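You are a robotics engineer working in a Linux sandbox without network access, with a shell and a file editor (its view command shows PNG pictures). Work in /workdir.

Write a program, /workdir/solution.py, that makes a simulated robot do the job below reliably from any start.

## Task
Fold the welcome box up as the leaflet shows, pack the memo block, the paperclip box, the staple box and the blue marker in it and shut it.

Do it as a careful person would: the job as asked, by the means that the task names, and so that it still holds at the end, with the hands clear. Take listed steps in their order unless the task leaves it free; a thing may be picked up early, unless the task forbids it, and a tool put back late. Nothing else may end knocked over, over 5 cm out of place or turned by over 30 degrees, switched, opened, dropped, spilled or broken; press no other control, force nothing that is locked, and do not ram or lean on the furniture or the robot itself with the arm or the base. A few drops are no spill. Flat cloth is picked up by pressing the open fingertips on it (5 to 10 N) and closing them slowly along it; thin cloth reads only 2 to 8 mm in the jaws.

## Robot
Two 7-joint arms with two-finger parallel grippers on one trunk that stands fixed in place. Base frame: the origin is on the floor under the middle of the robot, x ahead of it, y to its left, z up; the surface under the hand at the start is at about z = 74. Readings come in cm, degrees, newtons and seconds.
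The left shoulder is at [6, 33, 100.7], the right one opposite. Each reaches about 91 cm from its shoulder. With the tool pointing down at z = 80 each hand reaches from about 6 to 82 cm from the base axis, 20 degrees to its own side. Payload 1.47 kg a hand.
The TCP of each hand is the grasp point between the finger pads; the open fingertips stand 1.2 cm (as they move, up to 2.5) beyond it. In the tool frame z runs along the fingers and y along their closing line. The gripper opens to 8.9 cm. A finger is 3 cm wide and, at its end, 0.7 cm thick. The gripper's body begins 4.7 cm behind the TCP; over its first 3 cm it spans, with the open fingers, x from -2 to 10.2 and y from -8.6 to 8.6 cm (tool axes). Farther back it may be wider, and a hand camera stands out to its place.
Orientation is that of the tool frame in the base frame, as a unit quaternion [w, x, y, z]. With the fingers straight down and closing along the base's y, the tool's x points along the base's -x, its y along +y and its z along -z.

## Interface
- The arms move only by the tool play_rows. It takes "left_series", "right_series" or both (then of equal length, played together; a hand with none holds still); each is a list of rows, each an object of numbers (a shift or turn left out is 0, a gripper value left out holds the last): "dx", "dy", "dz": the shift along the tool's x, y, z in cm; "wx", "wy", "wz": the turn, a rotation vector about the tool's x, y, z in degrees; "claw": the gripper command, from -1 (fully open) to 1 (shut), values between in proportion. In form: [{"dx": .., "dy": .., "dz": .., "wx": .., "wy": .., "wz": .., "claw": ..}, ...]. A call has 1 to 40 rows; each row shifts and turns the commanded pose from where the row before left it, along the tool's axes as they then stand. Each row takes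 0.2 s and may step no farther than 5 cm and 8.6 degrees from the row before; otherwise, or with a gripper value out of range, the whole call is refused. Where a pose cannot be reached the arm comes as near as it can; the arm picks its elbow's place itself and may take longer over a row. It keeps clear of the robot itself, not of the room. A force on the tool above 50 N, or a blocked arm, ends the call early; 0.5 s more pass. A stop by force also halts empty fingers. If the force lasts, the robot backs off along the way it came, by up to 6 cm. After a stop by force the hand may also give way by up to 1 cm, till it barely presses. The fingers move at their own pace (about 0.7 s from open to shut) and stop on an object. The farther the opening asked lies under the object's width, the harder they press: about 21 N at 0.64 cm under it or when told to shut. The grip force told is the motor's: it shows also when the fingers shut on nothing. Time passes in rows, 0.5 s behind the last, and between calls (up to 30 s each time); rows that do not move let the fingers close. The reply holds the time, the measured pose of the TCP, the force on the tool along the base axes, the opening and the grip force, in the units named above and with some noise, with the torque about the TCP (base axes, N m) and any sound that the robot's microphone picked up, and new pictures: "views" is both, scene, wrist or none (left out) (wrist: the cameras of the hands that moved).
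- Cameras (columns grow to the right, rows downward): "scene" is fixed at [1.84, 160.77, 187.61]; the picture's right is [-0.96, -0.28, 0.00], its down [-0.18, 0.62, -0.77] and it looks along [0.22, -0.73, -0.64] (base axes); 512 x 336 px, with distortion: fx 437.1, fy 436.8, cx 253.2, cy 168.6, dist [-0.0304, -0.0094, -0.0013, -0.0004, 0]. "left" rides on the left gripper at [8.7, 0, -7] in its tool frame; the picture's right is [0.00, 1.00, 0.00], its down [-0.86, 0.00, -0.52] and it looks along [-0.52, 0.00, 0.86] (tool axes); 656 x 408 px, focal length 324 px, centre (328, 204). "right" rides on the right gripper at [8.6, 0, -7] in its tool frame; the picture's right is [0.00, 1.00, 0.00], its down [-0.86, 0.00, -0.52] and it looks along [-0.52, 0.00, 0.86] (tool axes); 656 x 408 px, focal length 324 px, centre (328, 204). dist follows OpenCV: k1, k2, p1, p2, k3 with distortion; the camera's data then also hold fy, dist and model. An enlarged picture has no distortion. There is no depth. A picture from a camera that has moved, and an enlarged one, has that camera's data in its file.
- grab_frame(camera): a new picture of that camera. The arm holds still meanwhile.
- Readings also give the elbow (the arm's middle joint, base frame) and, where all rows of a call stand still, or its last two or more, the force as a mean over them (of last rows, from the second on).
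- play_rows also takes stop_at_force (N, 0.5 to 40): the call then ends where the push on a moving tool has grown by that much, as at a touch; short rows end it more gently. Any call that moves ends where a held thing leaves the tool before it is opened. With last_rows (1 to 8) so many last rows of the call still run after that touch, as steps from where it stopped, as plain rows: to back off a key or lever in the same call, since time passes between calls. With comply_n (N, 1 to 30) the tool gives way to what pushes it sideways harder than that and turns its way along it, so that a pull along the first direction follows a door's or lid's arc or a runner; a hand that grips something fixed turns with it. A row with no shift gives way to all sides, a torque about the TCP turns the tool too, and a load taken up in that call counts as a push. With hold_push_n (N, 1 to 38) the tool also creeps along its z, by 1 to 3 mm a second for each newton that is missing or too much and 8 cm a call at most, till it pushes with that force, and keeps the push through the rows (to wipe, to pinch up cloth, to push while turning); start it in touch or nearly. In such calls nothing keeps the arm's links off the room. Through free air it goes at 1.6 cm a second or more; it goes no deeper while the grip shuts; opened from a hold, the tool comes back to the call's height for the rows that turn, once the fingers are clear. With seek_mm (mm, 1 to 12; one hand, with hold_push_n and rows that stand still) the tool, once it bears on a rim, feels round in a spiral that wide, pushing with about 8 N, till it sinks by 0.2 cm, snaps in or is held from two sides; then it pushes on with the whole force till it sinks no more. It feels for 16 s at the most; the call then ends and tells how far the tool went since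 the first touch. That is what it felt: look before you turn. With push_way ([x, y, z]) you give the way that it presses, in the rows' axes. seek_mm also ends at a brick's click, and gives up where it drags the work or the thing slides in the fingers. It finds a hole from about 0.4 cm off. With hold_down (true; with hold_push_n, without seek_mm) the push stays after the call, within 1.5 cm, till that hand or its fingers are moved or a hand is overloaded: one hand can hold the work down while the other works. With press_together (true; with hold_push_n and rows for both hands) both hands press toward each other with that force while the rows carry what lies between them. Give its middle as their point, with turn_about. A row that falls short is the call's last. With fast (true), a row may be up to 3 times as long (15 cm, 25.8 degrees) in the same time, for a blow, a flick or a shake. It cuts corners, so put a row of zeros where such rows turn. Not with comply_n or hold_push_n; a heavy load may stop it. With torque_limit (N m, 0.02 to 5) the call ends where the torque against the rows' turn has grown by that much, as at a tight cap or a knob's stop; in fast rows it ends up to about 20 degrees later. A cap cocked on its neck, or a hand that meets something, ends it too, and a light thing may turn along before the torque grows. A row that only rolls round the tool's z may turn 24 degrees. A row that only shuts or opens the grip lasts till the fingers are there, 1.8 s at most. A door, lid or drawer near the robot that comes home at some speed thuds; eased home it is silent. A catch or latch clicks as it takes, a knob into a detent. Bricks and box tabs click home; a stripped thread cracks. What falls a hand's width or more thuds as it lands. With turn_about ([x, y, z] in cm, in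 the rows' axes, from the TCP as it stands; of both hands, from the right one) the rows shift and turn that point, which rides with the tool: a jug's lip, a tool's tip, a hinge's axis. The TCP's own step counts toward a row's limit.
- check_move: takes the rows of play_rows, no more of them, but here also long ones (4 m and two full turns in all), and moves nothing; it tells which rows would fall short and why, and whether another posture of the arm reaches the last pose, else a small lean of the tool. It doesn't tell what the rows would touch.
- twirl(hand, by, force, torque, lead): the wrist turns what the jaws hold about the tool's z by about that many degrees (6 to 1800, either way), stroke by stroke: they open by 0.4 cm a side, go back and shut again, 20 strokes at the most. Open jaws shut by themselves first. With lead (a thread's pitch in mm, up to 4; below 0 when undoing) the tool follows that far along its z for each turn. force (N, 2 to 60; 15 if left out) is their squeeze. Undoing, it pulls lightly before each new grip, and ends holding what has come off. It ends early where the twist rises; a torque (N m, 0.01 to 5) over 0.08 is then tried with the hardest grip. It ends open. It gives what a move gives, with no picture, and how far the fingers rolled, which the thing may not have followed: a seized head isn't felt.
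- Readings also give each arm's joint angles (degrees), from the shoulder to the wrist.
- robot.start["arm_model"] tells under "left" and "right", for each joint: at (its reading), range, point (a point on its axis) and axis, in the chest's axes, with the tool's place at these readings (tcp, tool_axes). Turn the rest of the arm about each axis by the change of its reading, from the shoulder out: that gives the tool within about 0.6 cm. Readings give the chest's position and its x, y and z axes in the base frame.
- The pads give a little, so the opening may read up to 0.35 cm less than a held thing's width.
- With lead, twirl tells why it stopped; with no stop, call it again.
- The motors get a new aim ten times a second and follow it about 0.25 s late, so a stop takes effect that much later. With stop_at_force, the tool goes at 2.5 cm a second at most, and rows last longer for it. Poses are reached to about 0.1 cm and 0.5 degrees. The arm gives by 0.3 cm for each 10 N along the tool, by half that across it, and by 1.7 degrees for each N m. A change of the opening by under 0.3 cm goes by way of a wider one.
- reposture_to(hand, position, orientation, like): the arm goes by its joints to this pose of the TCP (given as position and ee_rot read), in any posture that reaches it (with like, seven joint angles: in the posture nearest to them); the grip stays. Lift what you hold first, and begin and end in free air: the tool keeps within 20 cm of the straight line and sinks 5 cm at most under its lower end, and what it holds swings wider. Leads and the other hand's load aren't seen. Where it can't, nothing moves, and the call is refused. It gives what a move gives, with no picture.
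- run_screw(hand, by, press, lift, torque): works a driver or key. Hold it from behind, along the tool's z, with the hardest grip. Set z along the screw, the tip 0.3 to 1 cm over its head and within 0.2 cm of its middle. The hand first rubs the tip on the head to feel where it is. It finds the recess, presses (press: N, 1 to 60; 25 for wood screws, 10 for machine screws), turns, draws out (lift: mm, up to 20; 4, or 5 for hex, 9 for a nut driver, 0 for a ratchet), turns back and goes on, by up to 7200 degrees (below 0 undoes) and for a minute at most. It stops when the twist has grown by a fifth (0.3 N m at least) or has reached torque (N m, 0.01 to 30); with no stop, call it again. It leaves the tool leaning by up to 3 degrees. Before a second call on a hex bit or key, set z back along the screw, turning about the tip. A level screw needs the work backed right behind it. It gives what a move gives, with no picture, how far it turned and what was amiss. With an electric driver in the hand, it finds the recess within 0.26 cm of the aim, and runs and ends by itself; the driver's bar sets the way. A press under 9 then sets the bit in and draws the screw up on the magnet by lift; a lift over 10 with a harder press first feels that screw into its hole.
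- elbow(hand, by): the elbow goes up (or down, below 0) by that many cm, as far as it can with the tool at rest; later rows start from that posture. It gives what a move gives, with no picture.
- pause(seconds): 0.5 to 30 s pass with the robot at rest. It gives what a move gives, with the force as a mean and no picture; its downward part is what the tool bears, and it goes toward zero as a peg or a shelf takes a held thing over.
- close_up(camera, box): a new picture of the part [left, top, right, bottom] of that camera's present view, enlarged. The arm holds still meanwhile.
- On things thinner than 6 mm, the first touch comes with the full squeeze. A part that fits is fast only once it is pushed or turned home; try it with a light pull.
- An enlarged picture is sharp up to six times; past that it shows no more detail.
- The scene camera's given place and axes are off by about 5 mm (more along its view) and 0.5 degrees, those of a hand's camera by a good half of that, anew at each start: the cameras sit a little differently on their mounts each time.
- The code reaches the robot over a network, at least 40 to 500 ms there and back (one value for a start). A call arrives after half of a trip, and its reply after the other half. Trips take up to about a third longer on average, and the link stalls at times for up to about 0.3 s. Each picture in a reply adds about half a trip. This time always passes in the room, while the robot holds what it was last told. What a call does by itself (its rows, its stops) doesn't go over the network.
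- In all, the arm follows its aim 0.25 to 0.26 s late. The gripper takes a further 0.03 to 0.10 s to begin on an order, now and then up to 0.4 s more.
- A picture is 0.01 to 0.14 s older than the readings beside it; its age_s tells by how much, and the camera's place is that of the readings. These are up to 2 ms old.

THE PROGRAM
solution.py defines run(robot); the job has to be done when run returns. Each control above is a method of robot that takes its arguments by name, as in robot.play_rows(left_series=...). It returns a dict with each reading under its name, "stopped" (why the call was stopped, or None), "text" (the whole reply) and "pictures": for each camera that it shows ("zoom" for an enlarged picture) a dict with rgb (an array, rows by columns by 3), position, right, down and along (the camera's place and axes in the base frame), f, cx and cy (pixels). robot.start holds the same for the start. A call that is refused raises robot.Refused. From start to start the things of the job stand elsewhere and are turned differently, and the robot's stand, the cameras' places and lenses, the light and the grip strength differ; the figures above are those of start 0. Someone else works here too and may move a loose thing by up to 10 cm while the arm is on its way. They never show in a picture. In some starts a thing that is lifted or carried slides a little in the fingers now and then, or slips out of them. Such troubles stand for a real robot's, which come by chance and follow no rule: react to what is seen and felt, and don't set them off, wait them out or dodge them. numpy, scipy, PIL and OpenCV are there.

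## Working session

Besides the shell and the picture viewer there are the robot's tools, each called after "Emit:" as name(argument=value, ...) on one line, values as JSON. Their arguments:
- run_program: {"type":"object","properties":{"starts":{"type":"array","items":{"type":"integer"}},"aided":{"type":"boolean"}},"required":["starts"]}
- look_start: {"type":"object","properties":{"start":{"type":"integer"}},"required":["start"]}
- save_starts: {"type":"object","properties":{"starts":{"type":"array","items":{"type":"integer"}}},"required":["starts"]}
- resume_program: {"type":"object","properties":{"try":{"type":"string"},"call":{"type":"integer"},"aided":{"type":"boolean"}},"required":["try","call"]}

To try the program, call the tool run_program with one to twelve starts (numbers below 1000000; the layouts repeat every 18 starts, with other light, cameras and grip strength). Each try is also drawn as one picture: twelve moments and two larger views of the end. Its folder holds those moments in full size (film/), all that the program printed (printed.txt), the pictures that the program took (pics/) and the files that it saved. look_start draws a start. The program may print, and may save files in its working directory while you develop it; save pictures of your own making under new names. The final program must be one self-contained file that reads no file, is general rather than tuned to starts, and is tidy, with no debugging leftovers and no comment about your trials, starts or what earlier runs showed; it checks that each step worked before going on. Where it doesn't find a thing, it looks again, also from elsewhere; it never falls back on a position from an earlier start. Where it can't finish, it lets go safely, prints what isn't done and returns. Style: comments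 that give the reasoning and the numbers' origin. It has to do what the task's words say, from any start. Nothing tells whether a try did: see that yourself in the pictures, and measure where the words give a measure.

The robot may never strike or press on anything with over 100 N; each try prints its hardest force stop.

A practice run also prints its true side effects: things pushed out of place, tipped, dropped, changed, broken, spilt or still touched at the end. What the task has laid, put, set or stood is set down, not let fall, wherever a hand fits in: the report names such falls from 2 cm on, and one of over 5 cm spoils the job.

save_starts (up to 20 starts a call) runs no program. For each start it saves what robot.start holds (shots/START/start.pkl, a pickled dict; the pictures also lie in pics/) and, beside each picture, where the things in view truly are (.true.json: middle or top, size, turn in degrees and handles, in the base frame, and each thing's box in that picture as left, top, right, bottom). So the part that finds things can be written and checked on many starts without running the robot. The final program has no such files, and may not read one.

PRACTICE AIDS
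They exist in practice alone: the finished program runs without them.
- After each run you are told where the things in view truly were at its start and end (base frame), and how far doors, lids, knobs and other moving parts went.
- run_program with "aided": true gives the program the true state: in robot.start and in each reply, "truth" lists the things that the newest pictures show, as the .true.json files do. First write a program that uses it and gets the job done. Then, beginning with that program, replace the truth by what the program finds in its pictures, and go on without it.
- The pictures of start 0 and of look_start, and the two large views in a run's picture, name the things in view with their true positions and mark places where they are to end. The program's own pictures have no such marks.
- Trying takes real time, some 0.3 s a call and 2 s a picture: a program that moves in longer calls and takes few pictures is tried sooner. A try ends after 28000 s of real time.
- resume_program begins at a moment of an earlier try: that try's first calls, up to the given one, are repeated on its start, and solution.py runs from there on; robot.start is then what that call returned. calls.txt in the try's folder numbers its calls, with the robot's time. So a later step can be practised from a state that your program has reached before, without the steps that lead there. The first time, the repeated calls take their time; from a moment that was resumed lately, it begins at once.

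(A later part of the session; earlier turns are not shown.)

```bash
cd /workdir && cat src/job.py
```

```text
# ---------------------------------------------------------------- the job
# A crease keeps only part of a bend, so each is bent well past its angle and held there a while.

SIDES = {-1: "near side", 1: "far side"}    # by the sign of u, which is also the side of the arm that folds it
AS_IT_LIES = np.zeros(1), np.zeros((1, 3))
SIDE_LEAN = 8       # the hand's lean at a side wall; more would bring the wrist up to the other shoulder
SIDE_STANDS = 82    # a wall that leans out farther lifts its ear into the way of the front wall's top
WING_CLEARS = 89    # folded less than 88 degrees, a wing's tip comes down on the side wall


class Job(Bench):
    def check(self, arm, name, expected, least):
        """Look at a crease that has been let go."""
        self.box.angle[name] = expected
        self.see(arm)
        require(self.box.angle[name] >= least, f"the {name} stands at only {self.box.angle[name]:.0f} degrees")
        self.loose = []

    # ------------------------------------------------------------ walls

    def keep_bent(self, arm, name, seconds):
        """A bent wall pushes back with 1.3 N or more; if it doesn't, the fingers have gone over it and it still lies low."""
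        self.rest(seconds)
        if np.linalg.norm(arm.force) < 0.6:
            self.box.angle[name] = 0
            raise Failed(f"the fingers lost the {name}")

    @staticmethod
    def edge_pose(edge, inward, R0, opening):
        """The fingers side by side just off a flat panel's edge, one a little ahead; and their leading corners (tool axes)."""
        x = 1.5 * np.sign(inward @ R0[:, 0])
        y = (opening / 2 + 0.3) * np.sign(np.cross(UP, inward) @ R0[:, 1])
        a, b = vec(x, -y, tip_reach(opening)), vec(x, y, tip_reach(opening))
        R = rot_z(5) @ R0
        return (edge + R0 @ vec(0, -y, 0) - 0.7 * inward - R @ a, R, opening), a, b

    def pry(self, arm, edge, inward, R0, opening):
        """Get a purchase on a panel that lies flat.

        One finger presses on the cut edge and lifts it 1 cm by friction while the other stays on the
        table; that one then takes the edge over, and the first comes down beside it.
        """
        start, a, b = self.edge_pose(edge, inward, R0, opening)
        R = start[1]
        self.move(arm, raised(start, 4), raised(start, 0.4))
        for _ in range(4):
            self.press(arm, -4 * UP, 5)
            if arm.force[2] > 2.5:
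                break
        # Pulling toward the shoulder lifts the hand by 0.02 cm a newton, which would carry it over the card.
        table, lift = arm.pos[2], 0.02 * max(0, 9 * inward @ unit((arm.shoulder - arm.pos) * vec(1, 1, 0)))
        self.move(arm, *[(arm.pos + (0.05 - lift) * UP + 0.4 * inward, R, opening)] * 7, push=9 * inward)
        p, path = vec(*arm.p[:2], table + 0.05), []
        roll = np.degrees(0.98 / (opening + 0.6))
        for pivot, axis, angle, rows in ((b, UP, 0, 1), (b, inward, -roll, 6), (a, UP, -11, 6), (b, inward, roll, 3), (b, UP, 6, 3)):
            for _ in range(rows):
                turn = rot(axis, angle / rows)
                p, R = p + R @ pivot - turn @ R @ pivot, turn @ R
                path.append((p, R, opening))
        self.move(arm, *path, push=9 * inward)

    def swing_up(self, arm, name, edge, inward, R0, length, opening, force, lean):
        """Raise a wall to 46 degrees, pressing on its edge with `force`; the fingers lean so that it can't slip down.

        Gives its crease, the fingers' leading point (tool axes), and their pose for any angle of the wall.
        """
        def pose(angle, lean, reach=None):
            """At the edge, which lies 0.7 to 1.2 cm up the fingers, or on the wall's outside at `reach` from the crease."""
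            out, normal = -cos(angle) * inward + sin(angle) * UP, -sin(angle) * inward - cos(angle) * UP
            R = rot(np.cross(inward, UP), lean) @ R0
            p = crease + (reach or length) * out + CARD / 2 * normal
            if not reach:
                p += np.interp(angle, (35, 60), (0.7, 1.2)) * R[:, 2]
            return p - R @ tip, R, opening
        tip, begun = vec(1.5 * np.sign(inward @ R0[:, 0]), 0, tip_reach(opening)), self.box.angle[name]
        self.loose = borne_by(name) if name in SIDES.values() else [name]
        if length * sin(begun) < 1.2:
            self.pry(arm, edge, inward, R0, opening)
            crease = vec(*(arm.pos + arm.ori @ tip + length * inward)[:2], TABLE + CARD / 2)
            require(abs((crease - edge) @ inward - length) < 0.9, f"the fingers missed the {name}'s edge")
            angles = np.linspace(np.degrees(0.9 / length), 46, 14)
        else:
            # An earlier go has left the edge in the air.
            crease, angles = edge + length * inward + CARD / 2 * UP, np.r_[[min(begun, 46)] * 3, np.arange(begun, 46, 2.6)]
            p, R, _ = pose(angles[0], lean)
            self.move(arm, (p - inward + 4 * UP, R, opening), (p - inward, R, opening), (p, R, opening))
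        if begun < 40:
            ahead = (arm.p - arm.pos) @ inward * inward
            path = [pose(a, np.interp(length * sin(a), (0.9, 1.9), (0, lean))) for a in angles]
            self.move(arm, *[(p + ahead, R, w) for p, R, w in path], push=force * inward)
        return crease, tip, pose

    def side_work(self, arm):
        """A side wall's edge, the way inward from it, the tool's axes there, and poses that span the work."""
        inward, R0 = self.box.axes @ vec(-arm.side, 0, 0), self.tool(90 - 90 * arm.side)
        edge = self.box.at(arm.side * (HALF_U + WALL), 3.5 * arm.side)
        leaning = pose_for(edge + 1.5 * UP - inward, rot(np.cross(inward, UP), SIDE_LEAN) @ R0, 6.0)
        return edge, inward, R0, [self.edge_pose(edge, inward, R0, 6.0)[0], leaning, pose_for(edge + 7 * inward + 2.5 * UP, R0, 6.0)]

    def fold_sides(self):
        """The near wall comes first if it can be reached, as the far one is close to the leaflet; by it the box can then be moved."""
        while flat := [arm for arm in (self.right, self.left) if self.box.angle[SIDES[arm.side]] < SIDE_STANDS]:
            arm = flat[len(self.shunned) % len(flat)]
            paths = [self.side_work(arm)[3]] if len(flat) == 1 else []
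            self.steady(self.other(arm), (-arm.side, -6 * arm.side, 30), paths, 34, (-5 * arm.side, 0, 0))
            self.fold_side(arm, SIDES[arm.side])

    def fold_side(self, arm, name):
        """14 s at 147 degrees leave the wall upright."""
        poses = self.side_work(arm)[3]
        self.go(arm, raised(poses[0], 8), poses)
        edge, inward, R0, _ = self.side_work(arm)
        crease, tip, pose = self.swing_up(arm, name, edge, inward, R0, WALL, 6.0, 9, SIDE_LEAN)
        path = [pose(a, SIDE_LEAN) for a in (54, 61, 68)] + [pose(a, np.interp(a, (75, 100), (SIDE_LEAN, 0)), 3.9) for a in range(75, 146, 7)]
        self.move(arm, *path, pose(150, 0, 3.9))
        # The arm gives under the wall's push, so the angle is measured and made good.
        for _ in range(2):
            off = arm.pos + arm.ori @ tip - crease
            angle = np.degrees(np.arctan2(off[2], -off @ inward)) + 2.2
            self.shift(arm, 1.5 * (pose(147, 0, 3.9)[0] - pose(angle, 0, 3.9)[0]))
        self.keep_bent(arm, name, 14)
        out = crease - 2.0 * inward + 4 * UP - R0 @ tip, R0, 6.0
        self.move(arm, *[pose(a, 0, 3.9) for a in (135, 120, 105, 90)], out, raised(out, 7))
        # The ears lag behind as the wall rises, and stay bent back.
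        self.box.angle.update(dict.fromkeys(borne_by(name), -22))
        self.check(arm, name, 88, SIDE_STANDS)

    # ------------------------------------------------------------ ears

    def ear_pose(self, su, sv, ease, u, v, opening):
        """The leading corner of the inner finger's pad, from the ear's crease (outward is positive).

        The hand leans outward along the wall; `ease` (0 to 1) sets it upright where the arm is cramped.
        """
        lean = 25 - 23 * ease
        R = self.tool(-90 * sv, -lean * sv, 7 * ease)
        point = self.box.at(su * (HALF_U + 0.2 + u), sv * (EAR_V + v), 2.55 + 1.5 * sin(lean))
        return pose_for(point, R, opening, x=-1.5, finger=np.sign(-su * self.box.axes[:, 0] @ R[:, 1]))

    def fold_ears(self, arm):
        """The left arm folds the back ears, the right arm those in front."""
        sv, end = arm.side, "back" if arm is self.left else "front"
        paths = [[self.ear_pose(su, sv, 0.7 * (su < 0 < sv), *at) for at in ((5.2, 3.5, 0), (-2.5, -3, 7))] for su in (-1, 1)]
        if arm is self.right:
            paths += [self.front_poses(), self.roll_poses()]
        self.steady(self.other(arm), (0, -3 * sv, 22), paths, 22)
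        for su, name in ((1, f"far {end} ear"), (-1, f"near {end} ear")):
            if self.box.angle[name] < 75:
                self.fold_ear(arm, name, su, sv)

    def fold_ear(self, arm, name, su, sv):
        """One finger sweeps the ear round; then the jaws squeeze it against its wall, which so takes no load."""
        def corner(*at):
            return self.ear_pose(su, sv, ease, *at)

        def pose(angle, opening):
            thick = np.interp(angle, (60, 90), (0.9, 0))
            return corner(-4.0 * sin(angle) + 0.15 * cos(angle) + thick, 4.0 * cos(angle) + 0.15 * sin(angle), opening)
        wide, tight = 7.0, 1.75
        ease = min((0, 0.35, 0.7, 1), key=lambda e: e + arm.rehearse([self.ear_pose(su, sv, e, 5.2, 3.5, 0)], *AS_IT_LIES)[0][0])
        self.go(arm, raised(corner(5.2, 3.5, 0), 7), [corner(5.2, 3.5, 0), pose(70, wide), pose(140, wide)])
        self.loose = [name]
        self.move(arm, raised(corner(5.2, 3.5, 0), 4), corner(5.2, 3.5, 0),
                  *[pose(a, np.interp(a, (0, 50), (0, wide))) for a in range(0, 141, 10)])
        self.move(arm, *[corner(0.15 - tight, -4.0, tight)] * 4, step=0.5)
        self.rest(2)
        self.grip(arm, wide)
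        # The ear springs back past the finger; a push outward sets it square.
        self.move(arm, corner(-0.25 - wide, -4.0, wide), *[corner(1.0 - wide, -4.0, wide)] * 2, step=0.7)
        self.shift(arm, 7 * UP)
        self.check(arm, name, 90, 75)

    # ------------------------------------------------------------ front wall

    def front_poses(self):
        box = self.box
        return [self.edge_pose(box.at(0, -INNER_END), box.axes[:, 1], self.tool(90), 4.5)[0],
                pose_for(box.at(0, -9, 3), self.tool(90, 16), 4.5)]

    def inner_finger(self, v, z, lean, opening):
        """The jaws across the front wall, with the tip of the inner finger's pad at (v, z)."""
        R = self.tool(180, lean)
        return pose_for(self.box.at(0, v, z), R, opening, finger=np.sign(self.box.axes[:, 1] @ R[:, 1]))

    def upright_pose(self, wall):
        """The inner finger behind the front wall's 10.5 cm strip while that stands at this angle."""
        return self.inner_finger(-HALF_V - 10.5 * cos(wall) - 0.8, 10.5 * sin(wall) - 1.35, np.interp(wall, (50, 85), (15, 40)), 6.5)

    def roll_pose(self, angle):
        """The inner finger on the inner wall, bent over by this angle; from 90 degrees on the outer one backs the front wall."""
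        top, lean = min(angle, 90), np.interp(angle, (0, 20, 40, 60, 90, 165), (50, 56, 50, 38, 22, 0))
        hinge = vec(-HALF_V + 0.7 * sin(top), 5.2 + 0.7 * cos(top))
        along, normal = vec(sin(angle), cos(angle)), vec(-cos(angle), sin(angle))
        v, z = hinge + 3.5 * along + 0.15 * normal
        if angle + lean < 90:
            # Here it is the finger's back, 0.7 cm from its pad, that touches.
            v, z = vec(v, z) + 0.7 * (along - vec(cos(lean), sin(lean)))
        return self.inner_finger(v, z, lean, 6.5 if angle < 70 else (v + 9.3) / cos(lean) + np.interp(angle, (90, 135), (0.7, 0)))

    def roll_poses(self):
        return [self.upright_pose(30), *map(self.roll_pose, (0, 20, 60, 150)), self.inner_finger(-6.3, CARD, 0, 3)]

    def fold_front(self):
        box, arm = self.box, self.right
        self.steady(self.left, (0, 3, 22), [self.front_poses(), self.roll_poses()] if not self.held else [], 30, (0, 5, 0))
        if box.angle["front wall"] < 30:
            self.raise_front()
        self.go(arm, raised(self.upright_pose(30), 9), self.roll_poses())
        require(box.angle["front wall"] >= 30, "the front wall hasn't stayed up")
        self.roll_front()
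        self.latch_front()
        # The front wall now clamps the ears, and they hold the side walls square.
        self.locked = {"front wall": 90, "wall top": 93, "inner wall": 87, **dict.fromkeys(
            ("near side", "far side", "near front ear", "far front ear"), 90)}

    def raise_front(self):
        """Bring the front wall up against the ears; it springs back to about 47 degrees."""
        box, arm = self.box, self.right
        self.go(arm, raised(self.front_poses()[0], 8), self.front_poses())
        inward = box.axes[:, 1]
        pose = self.swing_up(arm, "front wall", box.at(0, -INNER_END), inward, self.tool(90), 10.5, 4.5, 3.5, 16)[2]
        self.move(arm, *[pose(a, 16) for a in (50, 55, 60, 65, 70)], *[pose(a, 16, 8.5) for a in (76, 82, 88, 94)])
        self.keep_bent(arm, "front wall", 5)
        self.shift(arm, -10 * inward, step=1.5)
        self.shift(arm, 6 * UP)
        box.angle["front wall"] = 47

    def roll_front(self):
        """Set the wall upright and roll its upper part over the ears, down into the box."""
        box, arm = self.box, self.right
        self.loose = borne_by("front wall")
        if box.angle["wall top"] > 15:
            # An earlier go has left a hook that leans outward, and lower than the straight strip.
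            p, R, opening = self.roll_pose(60)
            self.move(arm, (p - 9 * box.axes[:, 1], R, opening), step=2)
            self.move(arm, *map(self.roll_pose, (60, 75, 90)), step=0.4, turn=3)
        else:
            self.move(arm, self.upright_pose(30))
            self.move(arm, *map(self.upright_pose, range(35, 86, 5)), self.roll_pose(0), step=1)
            self.move(arm, *map(self.roll_pose, (10, 20, 30, 40, 50, 60, 75, 90)), step=0.4, turn=3)
        # This is what the strip would spring back to if it were let go before it is latched.
        box.angle.update({"front wall": 52, "wall top": 45, "inner wall": 15})
        self.move(arm, *map(self.roll_pose, (105, 120, 135, 150)), step=0.3, turn=2)

    def latch_front(self):
        """Pinch the two layers together, then press on the rim till both tabs click into their slots."""
        def jaws(width, z=0.45):
            return self.inner_finger(-9.3 + width, z, 0, width)
        arm, R = self.right, self.tool(180)
        self.move(arm, jaws(3.1, 1.2), jaws(3.1), step=0.3, turn=3)
        self.move(arm, *[jaws(width) for width in (2.6, 2.2, 1.8, 1.4, 1.0) for _ in range(3)])
        self.pinch(arm, "inner wall")
        rim = vec(*arm.pos[:2], TABLE + RIM)
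        self.grip(arm, 2.5)
        self.move(arm, pose_for(rim + UP, R, 2.5), *[pose_for(rim + UP, R, 0)] * 3)
        for u in (0, -5.3, 5.3):
< truncated lines 259-362 >
...      self.move(arm, *map(twist, range(125, 69, -5)))
        self.grip(arm, 2.5)
        self.move(arm, backed(twist(70, 2.5), 5), step=1.5)
        self.move(arm, backed(squeeze(50), 5), squeeze(50), step=2)
        self.move(arm, *map(squeeze, np.linspace(50, 163, 13)[1:]), squeeze(163), step=0.4)
        self.rest(8)
        self.move(arm, *map(squeeze, range(150, 74, -15)), step=0.5)
        self.move(arm, backed(squeeze(75), 7), step=2)
        self.leave(arm)
        self.loose = ["back wall", name]
        self.check(arm, name, 98, WING_CLEARS)

    def fold_flap(self):
        """8 s at 128 degrees leave 75; the rest is done as the flap is tucked in."""
        def pose(fold, opening=0.0):
            return self.flap_pose(box.angle["back wall"], box.angle["lid"], fold, opening)

        def poses():
            return [backed(pose(begun, 7.5), 8), pose(begun, 7.5), pose(60), pose(128)]
        box, arm = self.box, self.left
        begun = box.angle["flap"]
        if begun >= 65:
            return
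        self.steady(self.right, ON_RIM, [poses()], 20)
        self.go(arm, poses()[0], poses()[1:])
        self.loose = ["flap"]
        self.move(arm, pose(begun, 7.5), step=2)
        self.pinch(arm, "flap")
        self.move(arm, *map(pose, np.linspace(begun, 128, 33)))
        self.rest(8)
        self.move(arm, *map(pose, range(128, 74, -4)))
        self.grip(arm, 4)
        self.move(arm, backed(arm.pose, 6))
        self.leave(arm)
        self.check(arm, "flap", 75, 65)

    # ------------------------------------------------------------ packing

    def grasp_pose(self, item, centre, yaw, opening):
        """Upright on a thing; shut, the fingertips are 0.25 cm above the tray's floor.

        The camera is on the side away from the shoulder, where the last joint has room both ways.
        """
        ways = [rot_z(yaw + 90 * item.across + side) @ DOWN for side in (-90, 90)]
        R = max(ways, key=lambda R: R[:, 0] @ rot_z(-45) @ (centre - self.right.shoulder))
        return pose_for(centre + 0.65 * UP, R, item.span)[0], R, opening

    def place_pose(self, item):
        return self.grasp_pose(item, self.box.at(*item.spot[:2]), self.box.yaw + item.spot[2], 0)

    def in_place(self, item):
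        """Whether a thing lies in the box, clear of where the wings (from u = 8.5) and the flap (from v = -7.4) come down."""
        u, v, _ = self.box.local(item.edges(None)[0]).T
        return abs(u).max() < 8.3 and -7.2 < v.min() and v.max() < HALF_V

    def ready_to_pack(self, items):
        self.bring(self.right, [self.place_pose(item) for item in items])
        self.leave(self.right)
        self.see(self.right)
        for item in items:
            self.find(item)
        self.amid = np.mean([item.centre for item in items], 0)

    def find(self, item):
        """Look for a thing from where the hand is, then all round from over the tray's side and over the box."""
        def seen():
            return item.find(self.look(arm), (tray + self.box.centre) / 2, np.linalg.norm(tray - self.box.centre) / 2 + 25)
        # The tray stands 35 to 50 cm from the blank's base, beyond its front end.
        arm, tray = self.right, self.home.at(0, -45)
        if seen():
            return
        for point, roll in product((self.home.at(0, -32, 31), self.box.at(0, -6, 31)), (0, 120, -120)):
            if not self.aloft(arm):
                self.move(arm, arm.upright_at(arm.handy(point)))
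            self.reposture(arm, arm.handy(point), roll)
            if seen():
                return
        raise Failed(f"the {item.name} is nowhere to be seen")

    def hover_over(self, item):
        """Stand over a thing and see it from there; gives the pose to grasp it in."""
        # The hand lands within 0.4 cm of its aim; less room is only tried where a neighbour may be close.
        arm, room = self.right, 1.3 if item.troubles < 3 else 0.7
        for _ in range(3):
            centre, yaw = item.centre, item.yaw
            p, R, opening = grasp = self.grasp_pose(item, centre, yaw, item.span + room)
            via = arm.handy(p + 28 * UP)
            self.move(arm, arm.upright_at(via))
            self.travel(arm, via, raised(grasp, 8), [grasp])
            require(item.find(self.look(arm), centre, 14), f"the {item.name} isn't where it was")
            turn = wrap(2 * (item.yaw - yaw)) / 2
            if np.linalg.norm(item.centre - centre) < 2 and abs(turn) < 20:
                return p + item.centre - centre, rot_z(turn) @ R, opening
        raise Failed(f"the pictures of the {item.name} disagree")

    def pick(self, item, p, R, opening):
        """Shut the jaws on a thing and on nothing else.

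        A finger may land on the tray's rim (1.4 cm high), or pinch that too, which adds 0.3 cm to the
        width. Then the open hand, just above the rim, sweeps the thing 2 cm toward the others.
        """
        arm, inward = self.right, R[:, 1] * np.sign(R[:, 1] @ (self.amid - p))
        self.move(arm, (p + 6 * UP, R, opening))
        for again in (False, True):
            if again:
                sweep = pose_for(vec(*p[:2], TABLE + 1.65), R, opening)[0]
                self.move(arm, (sweep, R, opening), (sweep + 2 * inward, R, opening), step=0.3)
            if self.move(arm, (p + 2 * again * inward, R, opening), step=0.4, stop_at_force=4):
                self.grip(arm, 0)
                require(arm.width > item.span - 0.5, f"the fingers missed the {item.name}")
                if arm.width < item.span + 0.15:
                    return
                self.grip(arm, opening)
            require(arm.pos[2] < p[2] + 0.95, f"a finger has landed on the {item.name} or on a neighbour")
        raise Failed(f"the {item.name} can't be gripped where it lies")

    def swing(self, arm, place):
        """The way to above a place in the box: low, but over the walls, and first away from the leaflet.

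        The hand turns the way that keeps the last joint off its end.
        """
        def roll(p, R):
            return wrap(heading(R) + 180 - arm.bearing(p))
        turn = roll(*place[:2]) - roll(arm.p, arm.R) + arm.bearing(place[0]) - arm.bearing(arm.p)
        way, u, path = place[0] - arm.p, self.box.axes[:, 0], []
        early = min(0, way @ u) * u
        for s in np.linspace(0, 1, 21):
            p = arm.p + min(1, s / 0.15) * early + s * (way - early)
            # Half the box and half the marker come to 16.6 cm.
            p[2] = place[0][2] + (6.5 if abs(self.box.local(p)[:2]).max() < 18.5 else 3)
            path.append((p, rot_z(s * turn) @ arm.R, place[2]))
        return path

    def pack(self, item):
        def bear(*path):
            require(self.move(arm, *path, step=2, carrying=True) and arm.width > item.span - 0.5, f"the {item.name} slipped from the fingers")
        arm = self.right
        self.find(item)
        if self.in_place(item):
            return
        grasp = self.hover_over(item)
        if self.in_place(item):
            return
        self.pick(item, *grasp)
        bear(*self.swing(arm, self.place_pose(item)))
        # The box is loose and may have been moved meanwhile.
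        self.follow([self.look(self.left)])
        place = self.place_pose(item)
        bear(raised(place, 6.5), raised(place, 2.5))
        # The thing may have slid in the fingers, so it is set down by feel.
        self.move(arm, raised(place, -0.3), step=0.15, stop_at_force=3, carrying=True)
        self.grip(arm, item.span + 0.8)
        self.shift(arm, 10 * UP)
        require(item.find(self.look(arm), self.box.centre, 14) and self.in_place(item), f"the {item.name} doesn't lie in its place")

    def pack_all(self, items):
        """Pack what isn't in the box. A thing that gave trouble twice comes last, as a neighbour may be in its way."""
        for item in sorted(items, key=lambda item: item.troubles // 2):
            item.troubles += 1
            self.pack(item)
            item.troubles -= 1

    # ------------------------------------------------------------ shutting

    def push_pose(self, wall, lid, r=2.3, off=0.0):
        """The shut fingers on the lid's outside, r from its hinge; their slant keeps the hand off the table and the lid."""
        F, t = self.box.posed({"back wall": wall, "lid": lid}).frame("lid")
        slant = np.interp(wall + lid, (40, 62, 118, 180), (25, 40, 60, 105))
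        R = self.tool(180, wall + lid - slant - 90)
        return pose_for(t + F @ vec(0, LID_START + r, -off - 0.65 * abs(cos(slant))), R, 0)

    def tuck_pose(self, lid, flap):
        """One fingertip on the lid and one on the flap, either side of their crease."""
        box = self.box.posed({"back wall": 87, "lid": lid, "flap": flap})
        (F, t), (G, s) = box.frame("lid"), box.frame("flap")
        upper, lower = t + F @ vec(0, LID_END - 2.6, 0), s + G @ vec(0, LID_END + 2.2, 0)
        x, y = box.axes[:, 0], unit(upper - lower)
        return pose_for((upper + lower) / 2, np.c_[x, -y, -np.cross(x, y)], np.linalg.norm(upper - lower))

    def shut(self, items):
        box, arm = self.box, self.right
        if box.angle["back wall"] < 60:
            for s in (1, -1):
                self.fold_wing(s, ON_RIM)
            stages = self.reach_under_lid()
            try:
                self.push_lid(stages)
                self.tuck()
            except Failed as trouble:
                self.let_go(trouble)
        else:
            self.go(arm, self.lid_pose(11), [self.lid_pose(5.5)])
            self.move(arm, self.lid_pose(5.5), step=0.4, stop_at_force=15)
        self.lift(arm)
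        for each in self.arms:
            self.leave(each)
        # An open box has all the edges of a shut one, but its contents show. The lid's green band may pass for one thing.
        view = self.look(arm)
        if sum(item.find(view, box.centre, 10) for item in items) > 1:
            box.angle.update({"back wall": 42, "lid": 14})
            self.loose = ["lid", "far wing", "near wing"]
        else:
            box.angle.update({"back wall": 88, "lid": 91, "flap": 88})
            self.loose = ["lid"]
        self.see(arm)
        require(box.angle["back wall"] + box.angle["lid"] >= 175, "the lid isn't down")

    def reach_under_lid(self):
        """Bring the left hand under the lid's far end. Gives the stages of the push: back wall, lid and r."""
        def start():
            return min(box.angle["back wall"], 40), min(box.angle["lid"], 0), 15.5

        def poses():
            return [backed(self.push_pose(*start(), 2), 7), self.push_pose(50, 12), self.push_pose(88, 28), self.push_pose(89, 86)]
        box, arm = self.box, self.left
        self.steady(self.right, ON_RIM, [poses()], 20)
        self.go(arm, raised(poses()[0], 12), poses())
        self.move(arm, poses()[0], self.push_pose(*start(), 2), step=2)
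        # The lid's angle runs ahead by about 10 degrees, as the finger gives.
        return [start(), (47, 17, 15.5), (52, 12, 2.3), (88, 28, 2.3), (89, 42, 2.3), (89, 52, 2.3), (89, 60, 2.3)]

    def push_lid(self, stages):
        """The left hand lifts the lid by its far end, slides down to its hinge, and pushes it over to 140 degrees in all."""
        for before, after in pairwise(stages):
            path = [self.push_pose(*stage) for stage in np.linspace(before, after, 7)[1:]]
            self.move(self.left, *path, step=0.4 if before[2] < 3 else 1, turn=4)
            # The creases push back with up to 8 N; a wing that lands on a wall, with 15.
            require(np.linalg.norm(self.left.force) < 12, "the lid has jammed")

    def lid_pose(self, z):
        """The right hand's inner finger on the lid near its front edge."""
        R = self.tool(180, 12)
        return pose_for(self.box.at(0, -5.6, z), R, 6, finger=np.sign(R[2, 1]))

    def tuck(self):
        """The right hand bends the flap in behind the front wall while both hands bring the lid down."""
        left, right, front = self.left, self.right, -self.box.axes[:, 1]
        start, off = self.tuck_pose(57, 70), backed(right.pose, 3)
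        self.held = None
        self.move(right, off, (off[0] + 5 * front + 3 * UP, self.tool(180, 30), start[2]),
                  (backed(start, 5)[0] + 5 * front, self.tool(180, 15), start[2]), backed(start, 4))
        self.move(right, start, *[self.tuck_pose(62, flap) for flap in (80, 90, 100, 110, 118)], step=0.4)
        for lid in (68, 74, 79, 82.5):
            self.move(left, self.push_pose(89, lid + 3), step=0.4, turn=3)
            self.move(right, self.tuck_pose(lid, 118), step=0.4, turn=3)
            require(np.linalg.norm(right.force) < 15, "the flap has jammed")
        # The flap's edge is behind the rim now, and the finger in front of it makes way.
        self.move(right, self.lid_pose(7.9), step=0.4, turn=3)
        self.move(left, self.push_pose(90, 92), step=0.4, turn=3)
        self.move(right, self.lid_pose(5.4), step=0.4)
        # Held shut a while, the creases lose enough of their spring for the flap to keep the lid down.
        self.rest(12)
        self.shift(left, 5 * UP, step=1)
        self.shift(right, 5 * UP, step=1)

    # ------------------------------------------------------------ the whole

    def attempt(self, step, *arguments):
        """Do a step, in up to eight goes. Before a new go both hands draw back and the box is looked for anew."""
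        self.shunned = []
        for go in range(8):
            try:
                if go and self.home:
                    self.survey(14, 30)
                step(*arguments)
                self.loose = []
                return True
            except (Failed, self.robot.Refused) as trouble:
                if isinstance(trouble, OutOfReach):
                    self.shunned.append(self.box.posed())
                self.let_go(trouble)
        return False

    def plan(self):
        """The leaflet's steps in their order. Checking only acts on what has been shifted since it was packed."""
        items = packing_list()
        return [("find the blank", self.calibrate), ("fold the side walls", self.fold_sides),
                ("fold the back ears", self.fold_ears, self.left), ("fold the front ears", self.fold_ears, self.right),
                ("fold the front wall", self.fold_front), ("raise the back wall", self.raise_back),
                ("fold the far wing", self.fold_wing, 1), ("fold the near wing", self.fold_wing, -1),
                ("fold the flap", self.fold_flap), ("set the box for packing", self.ready_to_pack, items),
                ("pack the four things", self.pack_all, items), ("check them", self.pack_all, items), ("shut the box", self.shut, items)]


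def run(robot):
    job = Job(robot)
    plan = job.plan()
    for i, (_, *step) in enumerate(plan):
        if not job.attempt(*step):
            print("Not done: " + "; ".join(title for title, *_ in plan[i:]) + ".")
            return
    print("The box is folded, packed and shut.")
```

```bash
cd /workdir && sed -n 255,365p src/job.py
```

```text
        rim = vec(*arm.pos[:2], TABLE + RIM)
        self.grip(arm, 2.5)
        self.move(arm, pose_for(rim + UP, R, 2.5), *[pose_for(rim + UP, R, 0)] * 3)
        for u in (0, -5.3, 5.3):
            # The press in the middle also levels the wall's top, which the flap needs to bind against.
            if u == 0 or self.heard.count("click") < 2:
                self.move(arm, *[pose_for(rim + self.box.axes @ vec(u, 0, z), R, 0) for z in (1, 0.4)])
                self.press(arm, -36 * UP, 12)
                self.shift(arm, 2.5 * UP)
        require("click" in self.heard, "the tabs haven't clicked home")

    # ------------------------------------------------------------ back wall, wings and flap

    def flap_pose(self, wall, lid, flap, opening=0.0):
        """The fingers across the flap from its free edge, with their tips 1.8 cm from its crease."""
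        F, t = self.box.posed({"back wall": wall, "lid": lid, "flap": flap}).frame("flap")
        R = F @ np.c_[(1, 0, 0), (0, 0, 1), (0, -1, 0)]
        return pose_for(t + F @ vec(0, LID_END + 1.8, CARD / 2), R, CARD)[:2] + (opening,)

    def take_flap(self):
        """The right hand tips the box by its front wall, which lifts the flap off the table for the left hand to take."""
        def grasp():
            return pose_for(box.at(0, -8.8, 0.7), self.tool(180), 1)[:2] + (4,)

        def tipped(pose):
            edge, tilt = box.at(0, -HALF_V - CARD / 2), rot(box.axes[:, 0], 12)
            return edge + tilt @ (pose[0] - edge), tilt @ pose[1], pose[2]

        def at_flap():
            # The back wall and the lid each sag by 2 degrees. The hand comes 18 degrees steeper, to clear the table.
            return tipped(self.flap_pose(wall - 2, -2, 18, 6.0))
        box, arm, holder, wall = self.box, self.left, self.right, self.box.angle["back wall"]
        self.leave(arm)
        self.hop(holder, grasp())
        self.move(holder, raised(grasp(), 6), grasp())
        self.pinch(holder, "front wall")
        path = [backed(self.flap_pose(8, 0, 18), 7), *[self.flap_pose(a, 14, 0) for a in (4, 45, 88)]]
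        self.carry(holder, self.best_place(holder, [holder.pose, self.hold_pose(holder, *IN_MIDDLE)], [path]))
        self.go(arm, raised(backed(at_flap(), 7), 6), [backed(at_flap(), 6), at_flap(), self.flap_pose(45, 14, 0)])
        level = holder.pose
        require(self.move(holder, tipped(level), turn=2, carrying=True), "the box slipped from the fingers")
        self.move(arm, backed(at_flap(), 6))
        self.move(arm, at_flap(), step=2)
        self.grip(arm, 2)
        self.move(holder, level, turn=2)
        self.grip(holder, 4)
        self.move(arm, self.flap_pose(wall + 4, 20, 4, 2.0), step=1)
        self.pinch(arm, "flap")

    def raise_back(self):
        """Pull the lid up by its flap, keeping it taut so that the bend goes into the back wall's crease and not the lid's."""
        box, arm, holder = self.box, self.left, self.right
        if box.angle["back wall"] >= 25:
            return
        self.take_flap()
        self.loose = ["back wall"]
        # The box hangs by its flap now, so no picture is fitted until it is pressed flat again.
        pose = self.hold_pose(holder, *IN_MIDDLE)
        self.leave(holder)
        self.travel(holder, self.station(holder), raised(pose, 8), [pose])
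        self.hold(holder, IN_MIDDLE, 30)
        for low, high in pairwise(np.linspace(box.angle["back wall"] + 4, 88, 4)):
            first = self.flap_pose(low, 14, 0)
            slack = (first[0] - arm.p) @ first[1][:, 2]
            path = [backed(self.flap_pose(a, 14, 0), slack) for a in np.linspace(low, high, 13)]
            require(self.move(arm, *path, push=-8 * arm.R[:, 2], carrying=True), "the flap slipped from the fingers")
        self.rest(8)
        self.move(arm, *[self.flap_pose(wall, lid, 0) for wall, lid in np.linspace((86, 12), (54, 4), 10)])
        self.grip(arm, 5)
        self.move(arm, backed(arm.pose, 6))
        self.leave(arm)
        box.angle["lid"] = -1.1
        self.check(arm, "back wall", 37, 25)

    @staticmethod
    def on_panel(box, name, s, slant, point, opening, finger=0):
        """The fingers along a panel, pointing at the lid's hinge and slanting toward its middle from side s."""
        F, t = box.frame(name)
        z, x = vec(-s * sin(slant), -cos(slant), 0), vec(-s * cos(slant), sin(slant), 0)
        R = F @ np.c_[x, np.cross(z, x), z]
        return pose_for(t + F @ point, R, opening, x=1.5, finger=finger * np.sign(R[:, 1] @ F[:, 2]))

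    def fold_wing(self, s, spot=IN_MIDDLE):
        """Twist the wing up between the fingers; then, as the hand has no room for more, squeeze it onto the lid."""
        def twist(fold, opening=0.0):
            return self.on_panel(box.posed({name: fold}), name, s, 22, vec(s * (WING_U + 2.2), 28.4, CARD / 2), CARD)[:2] + (opening,)

        def squeeze(fold):
            """One finger on the wing's outside, r from its crease; at the end the other backs the lid."""
            r = np.interp(fold, (75, 125), (2.7, 3.4))
            inward, depth = -r * cos(fold) - 0.15 * sin(fold), r * sin(fold) - 0.15 * cos(fold)
            opening = depth + np.interp(fold, (100, 135, 163), (2.5, 0.25, -0.25))
            return self.on_panel(box, "lid", s, 33, vec(s * (WING_U - inward), 28.3, CARD / 2 + depth), opening, finger=1)

        def poses():
            return [backed(twist(begun, 7.5), 9), twist(begun, 7.5), twist(60), twist(125), twist(60), squeeze(50), squeeze(163)]
        box, arm, name = self.box, self.left, "far wing" if s > 0 else "near wing"
        begun = box.angle[name]
        if begun >= WING_CLEARS:
            return
        self.steady(self.right, spot, [poses()], 30 if spot is IN_MIDDLE else 20)
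        self.go(arm, poses()[0], poses()[1:])
        self.loose = [name]
        self.move(arm, backed(twist(begun, 7.5), 8), twist(begun, 7.5), step=2)
        self.pinch(arm, name)
        self.move(arm, *map(twist, np.arange(begun, 127, 5)))
        self.rest(2)
        self.move(arm, *map(twist, range(125, 69, -5)))
        self.grip(arm, 2.5)
        self.move(arm, backed(twist(70, 2.5), 5), step=1.5)
        self.move(arm, backed(squeeze(50), 5), squeeze(50), step=2)
```

```bash
cd /workdir && cat src/things.py src/bench.py
```

```text
# ---------------------------------------------------------------- the other things

class Leaflet:
    """The leaflet's front sheet, A3 across and leaning back by 0.5 cm a cm. Its `centre` is the middle of its foot."""

    def __init__(self, blank):
        # Till it is seen, it is taken to stand right behind the blank.
        self.centre, self.yaw = blank.at(15.2, 0), blank.yaw

    def edges(self, eye, names=None):
        lines = [[(z / 2, v, z), (0, 1, 0)] for z in (0, 26.5) for v in np.arange(-21, 21, 0.4)]
        lines += [[(z / 2, v, z), unit((1, 0, 2))] for v in (-21, 21) for z in np.arange(0, 26.5, 0.4)]
        points, ways = (np.array(lines) @ rot_z(self.yaw).T).swapaxes(0, 1)
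        return self.centre + points, ways, None

    def find(self, views, blank):
        """The right place shows over 90 % of the outline, a wrong one about half. The blank's edges would mislead."""
        for view in views:
            view.hide(np.vstack([blank.corners(name) for name in PANELS]))
        trial = copy.copy(self)
        search(views, trial, 18, 35, 1.2)
        search(views, trial, 1.6, 4, 0.4)
        if support(views, trial)[1] > 0.75:
            self.centre, self.yaw = trial.centre, trial.yaw

    def clearance(self, points):
        """How far points lie in front of it or beside it."""
        u, v, z = np.moveaxis((points - self.centre) @ rot_z(self.yaw), -1, 0)
        return np.maximum(z / 2 - u, abs(v) - 21)


class Item:
    """A thing lying flat, its long side along `yaw`.

    `patches` are the stretches of its length that bear its hue, `spot` is its place (u, v, turn) in
    the box, and `across` tells whether it is gripped across its length there.
    """

    def __init__(self, name, size, hue, palest, patches, spot, across):
        self.name, (self.length, self.breadth, self.height) = name, size
        self.hue, self.palest, self.patches, self.spot, self.across = hue, palest, patches, spot, across
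        self.span = self.breadth if across else self.length
        self.centre, self.yaw, self.troubles = None, 0.0, 0

    def colour(self, view):
        """How much each pixel looks like this thing, from 0 to 1."""
        hue, saturation, value = cv2.split(cv2.cvtColor(blurred(view.rgb, 1) / 255, cv2.COLOR_RGB2HSV))
        return np.float32(np.clip((24 - abs(wrap(hue - self.hue))) / 6, 0, 1) * np.clip((saturation - self.palest) / 0.1, 0, 1)
                          * (value > 0.08) * view.clear)

    def pattern(self, yaw, x, y):
        """Weights for the colour around the middle: for it on the thing, against it next to the thing."""
        along, across = x * cos(yaw) + y * sin(yaw), abs(y * cos(yaw) - x * sin(yaw))
        out = np.min([np.maximum(np.maximum(low - along, along - high), across - self.breadth / 2) for low, high in self.patches], 0)
        # White labels cover the middle of the boxes, so the border counts most.
        on, off = (out < 0) * np.where(out > -0.7, 1, 0.2), (out > 0.3) & (out < 1.8)
        return np.float32(on / on.sum() - off / off.sum())

    def edges(self, eye, names=None):
        """The outline of the top; for the round marker, of the cut through its axis."""
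        z = CARD + self.height / len(self.patches)
        lines = [[(t * self.length / 2, s * self.breadth / 2, z), (1, 0, 0)] for s in (-1, 1) for t in np.linspace(-0.95, 0.95, 40)]
        lines += [[(s * self.length / 2, t * self.breadth / 2, z), (0, 1, 0)] for s in (-1, 1) for t in np.linspace(-0.9, 0.9, round(5 * self.breadth))]
        points, ways = (np.array(lines) @ rot_z(self.yaw).T).swapaxes(0, 1)
        return self.centre + points, ways, None

    def find(self, view, near, reach):
        """Look within `reach` of a point on the table; tells whether the thing is there.

        The picture is laid flat at half the thing's height, where its top and sides stand out alike on both ends.
        """
        cell = 0.25
        y, x = np.mgrid[-reach - 8:reach + 8:cell, -reach - 8:reach + 8:cell]
        pixels = np.float32(view.project(near + np.dstack([x, y, 0 * x + CARD + self.height / 2]))[0])
        flat = cv2.remap(self.colour(view), pixels, None, cv2.INTER_LINEAR)
        yaws, around = np.arange(0, 180 * len(self.patches), 4), np.mgrid[-9:9.1:cell, -9:9.1:cell]
        score = np.array([cv2.filter2D(flat, -1, self.pattern(yaw, around[1], around[0])) for yaw in yaws]) * (np.hypot(x, y) < reach)
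        k, i, j = np.unravel_index(score.argmax(), score.shape)
        # Under glare a thing still scores 0.35; other things of its colour score under 0.2.
        if score.max() < 0.25:
            return False
        # The marker's cap fits either way round; the edges of its barrel tell which.
        fits, cap = [], np.mean(self.patches[-1]) * rot_z(yaws[k])[:, 0]
        for flip in range(len(self.patches)):
            trial = copy.copy(self)
            trial.centre, trial.yaw = near + vec(x[i, j], y[i, j], 0) + 2 * flip * cap, yaws[k] + 180 * flip
            search([view], trial, 0.6, 5, 0.1)
            fits.append((support([view], trial)[1] - 0.2 * flip, trial))
        share, best = max(fits, key=lambda pair: pair[0])
        # Part of the outline may be hidden, or glare may pale the colour; a plug of that colour is weak in both.
        found = share > max(0.65, 1.1 - score.max())
        if found:
            self.centre, self.yaw = best.centre, best.yaw
        return found


def packing_list():
    """Sizes, hues and least saturations as measured in the pictures; the card has nearly the memo block's hue.

    The places keep 2 cm from the walls where the wings and the flap come down, and leave room for the fingers.
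    The memo block is gripped by its ends, which are free in the tray even when it lies against the others.
    """
    return [Item("memo block", (7.6, 5.1, 1.8), 33, 0.25, [(-3.8, 3.8)], (0, -1.4, 90), False),
            Item("paperclip box", (6.0, 4.0, 2.0), 0, 0.14, [(-3.0, 3.0)], (-5.3, -2.0, 90), False),
            Item("staple box", (6.6, 3.6, 1.8), 138, 0.12, [(-3.3, 3.3)], (5.1, -1.8, 90), False),
            Item("blue marker", (13.6, 1.8, 1.8), 218, 0.25, [(-6.8, -6.0), (2.2, 6.8)], (0, 5.2, 0), True)]


# ---------------------------------------------------------------- finding, moving and holding the box

TABLE = 74.0
RIM = 5.35      # the top of a standing wall
# Where a hand holds the box down: u, v, and how far it leans out of the other hand's way.
IN_MIDDLE, ON_RIM = (0, -0.3, 28), (0, -9.3, 30)


class Bench(Hands):
    """Keeps track of the box, brings it into reach and holds it down."""

    def __init__(self, robot):
        super().__init__(robot)
        self.box = Box((46, 14, TABLE), 0)  # the search starts from the ground between the hands
        self.home = None                    # where the flat blank lay
        self.leaflet = None
        self.amid = None                    # the middle of where the things to pack lay
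        self.held = None                    # the arm that holds the box down, and its spot
        self.loose = []                     # creases that are being worked on
        self.locked = {}                    # creases that the tabs hold at a known angle
        self.shunned = []                   # places of the box where the present step was out of reach

    def look(self, arm):
        view = View(self.robot.grab_frame(camera=arm.name)["pictures"][arm.name], arm.mount)
        for body in arm.fingers() + self.other(arm).fingers() + self.other(arm).limbs():
            view.hide(body)
        return view

    def adopt(self, views, box):
        """Take over a guess if it fits the pictures. A right fit finds 80 to 95 % of the edges; one that is 1 cm off, about half."""
        found = fit(views, box, self.loose) > 0.62
        if found:
            self.box.centre, self.box.yaw, self.box.angle = box.centre, box.yaw, box.angle
        return found

    def see(self, arm, *earlier):
        """Bring the model up to date with this arm's camera, and the other's if that has the overview."""
        views = [*earlier] + [self.look(each) for each in self.arms if each is arm or self.aloft(each)]
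        require(self.adopt(views, self.box.posed(self.locked)), "the box isn't where it was")

    def follow(self, views):
        """The same for a box that may have been pushed by 10 cm."""
        if not self.adopt(views, self.box.posed(self.locked)):
            guess = self.box.posed(self.locked)
            search(views, guess, 12, 30, 1.2)
            require(self.adopt(views, guess), "the box isn't where it was")

    def survey(self, reach, turn):
        """Find the box anew from high up on both sides; failing that, from other places."""
        for u, v in ((0, 0), (0, -14), (0, 14), (10, 0)):
            guess = Box(self.box.at(u, v), self.box.yaw, {**self.box.angle, **self.locked})
            # The arm that moves away from the other goes first.
            for arm in self.arms[::1 if v > 0 else -1]:
                self.overlook(arm, arm.handy(guess.at(-4, 28 * arm.side - 4, 36)))
            views = [self.look(arm) for arm in self.arms]
            search(views, guess, reach, turn, 1.2, guess.without(self.loose))
            if self.adopt(views, guess):
                return views
        raise Failed("the box is nowhere to be seen")

    def calibrate(self):
        """Find the blank, and from six views of it also how the cameras sit on the hands."""
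        for arm in self.arms:
            self.shift(arm, max(0, TABLE + 33 - arm.p[2]) * UP)
        box, views = self.box, self.survey(24, 40)
        for arm in self.arms[::-1]:
            for yaw, u, v, z in ((180 + 90 * arm.side, 0, 15, 24), (180, 2, 5, 22)):
                self.move(arm, arm.upright_at(self.station(arm)))
                self.travel(arm, self.station(arm), (arm.handy(box.at(u, v * arm.side, z), 35, 60), self.tool(yaw), OPEN))
                views.append(self.look(arm))
            self.leave(arm)
        refine(views, box, {}, (2, 5), [arm.mount for arm in self.arms], (8, 6, 5, 4, 3, 3, 2, 2, 1.5, 1.5, 1.5))
        if min(support([view], box)[1] for view in views) < 0.75:
            for arm in self.arms:
                arm.mount[:] = 0
            raise Failed("the pictures of the blank disagree")
        self.home, self.leaflet = box.posed(), Leaflet(box)
        self.leaflet.find(views, box)

    def tool(self, yaw, lean=0.0, away=0.0):
        """Tool axes: the camera toward the robot (yaw 0), the front (90), the leaflet (180) or the lid (270);
        the wrist leaning toward the front by `lean` and toward the leaflet by `away`."""
        return self.box.axes @ rot_y(away) @ rot_x(lean) @ rot_z(yaw) @ DOWN

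    def station(self, arm):
        """A free point on the arm's side of the box, above the standing lid and the leaflet (27 cm)."""
        return arm.handy(self.box.at(0, 4 + 23 * arm.side, 33))

    @staticmethod
    def aloft(arm):
        return arm.p[2] > TABLE + 28

    def overlook(self, arm, point):
        """Stand at a free point with the camera looking along the box."""
        self.reposture(arm, point, wrap(self.box.yaw + 90 * arm.side - arm.bearing(point)))

    def lift(self, arm):
        """Rise clear of the walls."""
        if self.held and self.held[0] is arm:
            self.held = None
        if arm.p[2] < TABLE + 10.5:
            self.shift(arm, (TABLE + 11 - arm.p[2]) * UP)

    def leave(self, arm):
        self.lift(arm)
        if np.linalg.norm(arm.p - self.station(arm)) > 3:
            self.move(arm, arm.upright_at(self.station(arm)))
        if abs(wrap(heading(arm.R) - self.box.yaw + 90 * arm.side)) > 20:
            self.overlook(arm, self.station(arm))

    def go(self, arm, hover, then=()):
        """Go to a pose by the station, and look from both."""
        self.leave(arm)
        overview = self.look(arm)
        self.travel(arm, self.station(arm), hover, then)
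        self.see(arm, overview)

    def hop(self, arm, pose):
        """Go over the walls to above a pose and look: straight there if the hand hardly turns, else by the station."""
        self.lift(arm)
        hover = raised(pose, TABLE + 11 - pose[0][2])
        if not self.aloft(arm) and np.linalg.norm(turn_between(arm.R, pose[1])) < 45 and self.reachable(arm, [hover, pose]):
            self.move(arm, hover)
            self.see(arm)
        else:
            self.go(arm, hover, [pose])

    def let_go(self, trouble):
        """Open a little, draw back along the fingers and rise; the hand that holds the box down goes last."""
        print(f"Trouble: {trouble}.")
        last = self.held[0] if self.held else self.right
        self.held = None
        for arm in (self.other(last), last):
            # Only the things to pack are this thick. They are set down first.
            if arm.opening == 0 and arm.width > 1.6:
                with suppress(Failed):
                    self.shift(arm, -8 * UP, step=0.3, stop_at_force=3)
            for action in (lambda: self.grip(arm, min(OPEN, arm.width + 2)), lambda: self.move(arm, backed(arm.pose, 6), step=1.5),
                           lambda: self.shift(arm, 6 * UP), lambda: self.move(arm, arm.upright_at(self.station(arm)))):
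                if not self.aloft(arm):
                    with suppress(Failed):
                        action()

    def strain(self, holder, holds, paths, turns, shifts):
        """How strained it is for one arm to take these poses and the other to follow these paths, with the box turned and shifted."""
        arm, strain = self.other(holder), 0
        foot = arm.linkage.skeleton(np.array([arm.joints]))[:, :3]
        for pose in holds:
            more, (_, still) = holder.rehearse([raised(pose, 7), pose], turns, shifts)
            strain = np.maximum(strain, more + crowding(foot, still))
        for path in paths:
            more, skeletons = arm.rehearse([path[0]] + self.steps(path[0], path[1:], 8, 16), turns, shifts)
            near = np.max([np.maximum(crowding(s[:, :9], still), crowding(still[:, :9], s)) for s in skeletons], 0)
            strain = np.maximum(strain, more + near)
        return strain

    def best_place(self, holder, holds, paths):
        """Where the box should lie for that; where it is, unless a move is clearly better.

        It stays on the ground that the flat blank covered, which is known to be free; the hands may reach
        out over that as they rise. All keep 1.2 cm from the leaflet.
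        """
        box = self.box
        u, v, turns = np.mgrid[-9:9.1:1.5, -18:12.1:2, -30:31:5].reshape(3, -1)
        spin = Rotation.from_rotvec(np.outer(turns, UP), degrees=True).as_matrix()
        centres = box.centre + np.c_[u, v, 0 * u] @ box.axes.T
        points = np.vstack([box.corners(name) for name in PANELS] + [hull(pose) for path in paths for pose in path])
        points = centres[:, None] + (points - box.centre) @ spin.swapaxes(1, 2)
        pu, pv, pz = self.home.local(points).T
        over = np.max([(pu - 15.2 - 0.7 * pz).max(0), (-20.3 - 3 * pz - pv).max(0), (-15.8 - pu[:4]).max(0),
                       1.2 - self.leaflet.clearance(points).min(1)], 0)
        cost = 30 * np.maximum(over, 0) + 0.03 * np.hypot(u, v) + 0.015 * abs(turns) + 0.7 * (abs(u) + abs(v) + abs(turns) > 0)
        for place in self.shunned:
            cost += 5 * (np.linalg.norm(centres - place.centre, axis=1) + abs(box.yaw + turns - place.yaw) / 3 < 5)
        best = np.argsort(cost)[:600]
        i = best[np.argmin(cost[best] + self.strain(holder, holds, paths, turns[best], centres[best] - spin[best] @ box.centre))]
        return Box(centres[i], box.yaw + turns[i]) if u[i] or v[i] or turns[i] else box

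    def carry(self, arm, place):
        """Slide the pinched box to a place."""
        box, turn = self.box, rot_z(place.yaw - self.box.yaw)
        require(self.move(arm, (place.centre + turn @ (arm.p - box.centre), turn @ arm.R, arm.opening), step=1, turn=3, carrying=True),
                "the box slipped from the fingers")
        box.centre, box.yaw = place.centre, place.yaw

    def pinch(self, arm, what):
        """Shut the fingers on card, which reads 0.2 to 0.3 cm, and 0.9 cm at the double front wall."""
        self.grip(arm, 0)
        require(0.08 < arm.width < 1.4, f"the fingers missed the {what}")

    def bring(self, holder, holds, paths=()):
        """Take the box by a side wall to where the holder's poses and the other arm's paths are in easy reach."""
        def grasp():
            # The fingertips stay above what is packed.
            point = self.box.at(HALF_U * holder.side, 1.5 * holder.side, 2.9)
            return pose_for(point, self.tool(180 + 90 * holder.side, -15 * holder.side), CARD)[:2] + (5,)
        self.leave(self.other(holder))
        place = self.best_place(holder, [grasp(), *holds], paths)
        if place is not self.box:
            self.hop(holder, grasp())
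            self.move(holder, grasp())
            self.pinch(holder, "side wall")
            self.carry(holder, place)
            self.grip(holder, 5)

    def hold_pose(self, arm, u, v, lean):
        """Both fingertips on the base or on the front wall's rim, apart so that the box can't turn.

        The wider they stand, the more the load pries them open; at 6.5 cm a weak gripper gives way under 36 N.
        """
        R = self.tool(180 + 90 * arm.side, -lean * arm.side)
        if abs(v) > HALF_V:
            return pose_for(self.box.at(u, v, RIM), R, 5.6, x=0.5)
        return pose_for(self.box.at(u, v, CARD), R, 5.6, x=1.5)

    def hold(self, arm, spot, force, against=(0, 0, 0)):
        """Press the box down from above a spot, ready for the other hand's push `against` it."""
        pose = self.hold_pose(arm, *spot)
        if self.held != (arm, spot):
            self.move(arm, raised(pose, 0.5))
            self.press(arm, -10 * UP, 8)
            self.held = arm, spot
        self.press(arm, -force * UP, 8, hold_down=True)
        # The leaning fingers flex as they are loaded. Easing that strain keeps it from shifting the box later.
        for _ in range(2):
            off = (arm.force - self.box.axes @ against) * vec(1, 1, 0)
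            if np.linalg.norm(off) > 2:
                self.move(arm, *[(arm.p + 0.04 * off, arm.R, arm.opening)] * 3, push=-force * UP, hold_down=True)
        require(-1 < arm.pos[2] - pose[0][2] < 0.4, "the hand doesn't stand firmly on the box")

    def steady(self, holder, spot, paths, force, against=(0, 0, 0)):
        """Hold the box down at a spot, having brought it to where the other arm can follow these paths."""
        if paths:
            self.bring(holder, [self.hold_pose(holder, *spot)], paths)
        if self.held != (holder, spot):
            self.leave(self.other(holder))
            self.hop(holder, self.hold_pose(holder, *spot))
        self.hold(holder, spot, force, against)
```

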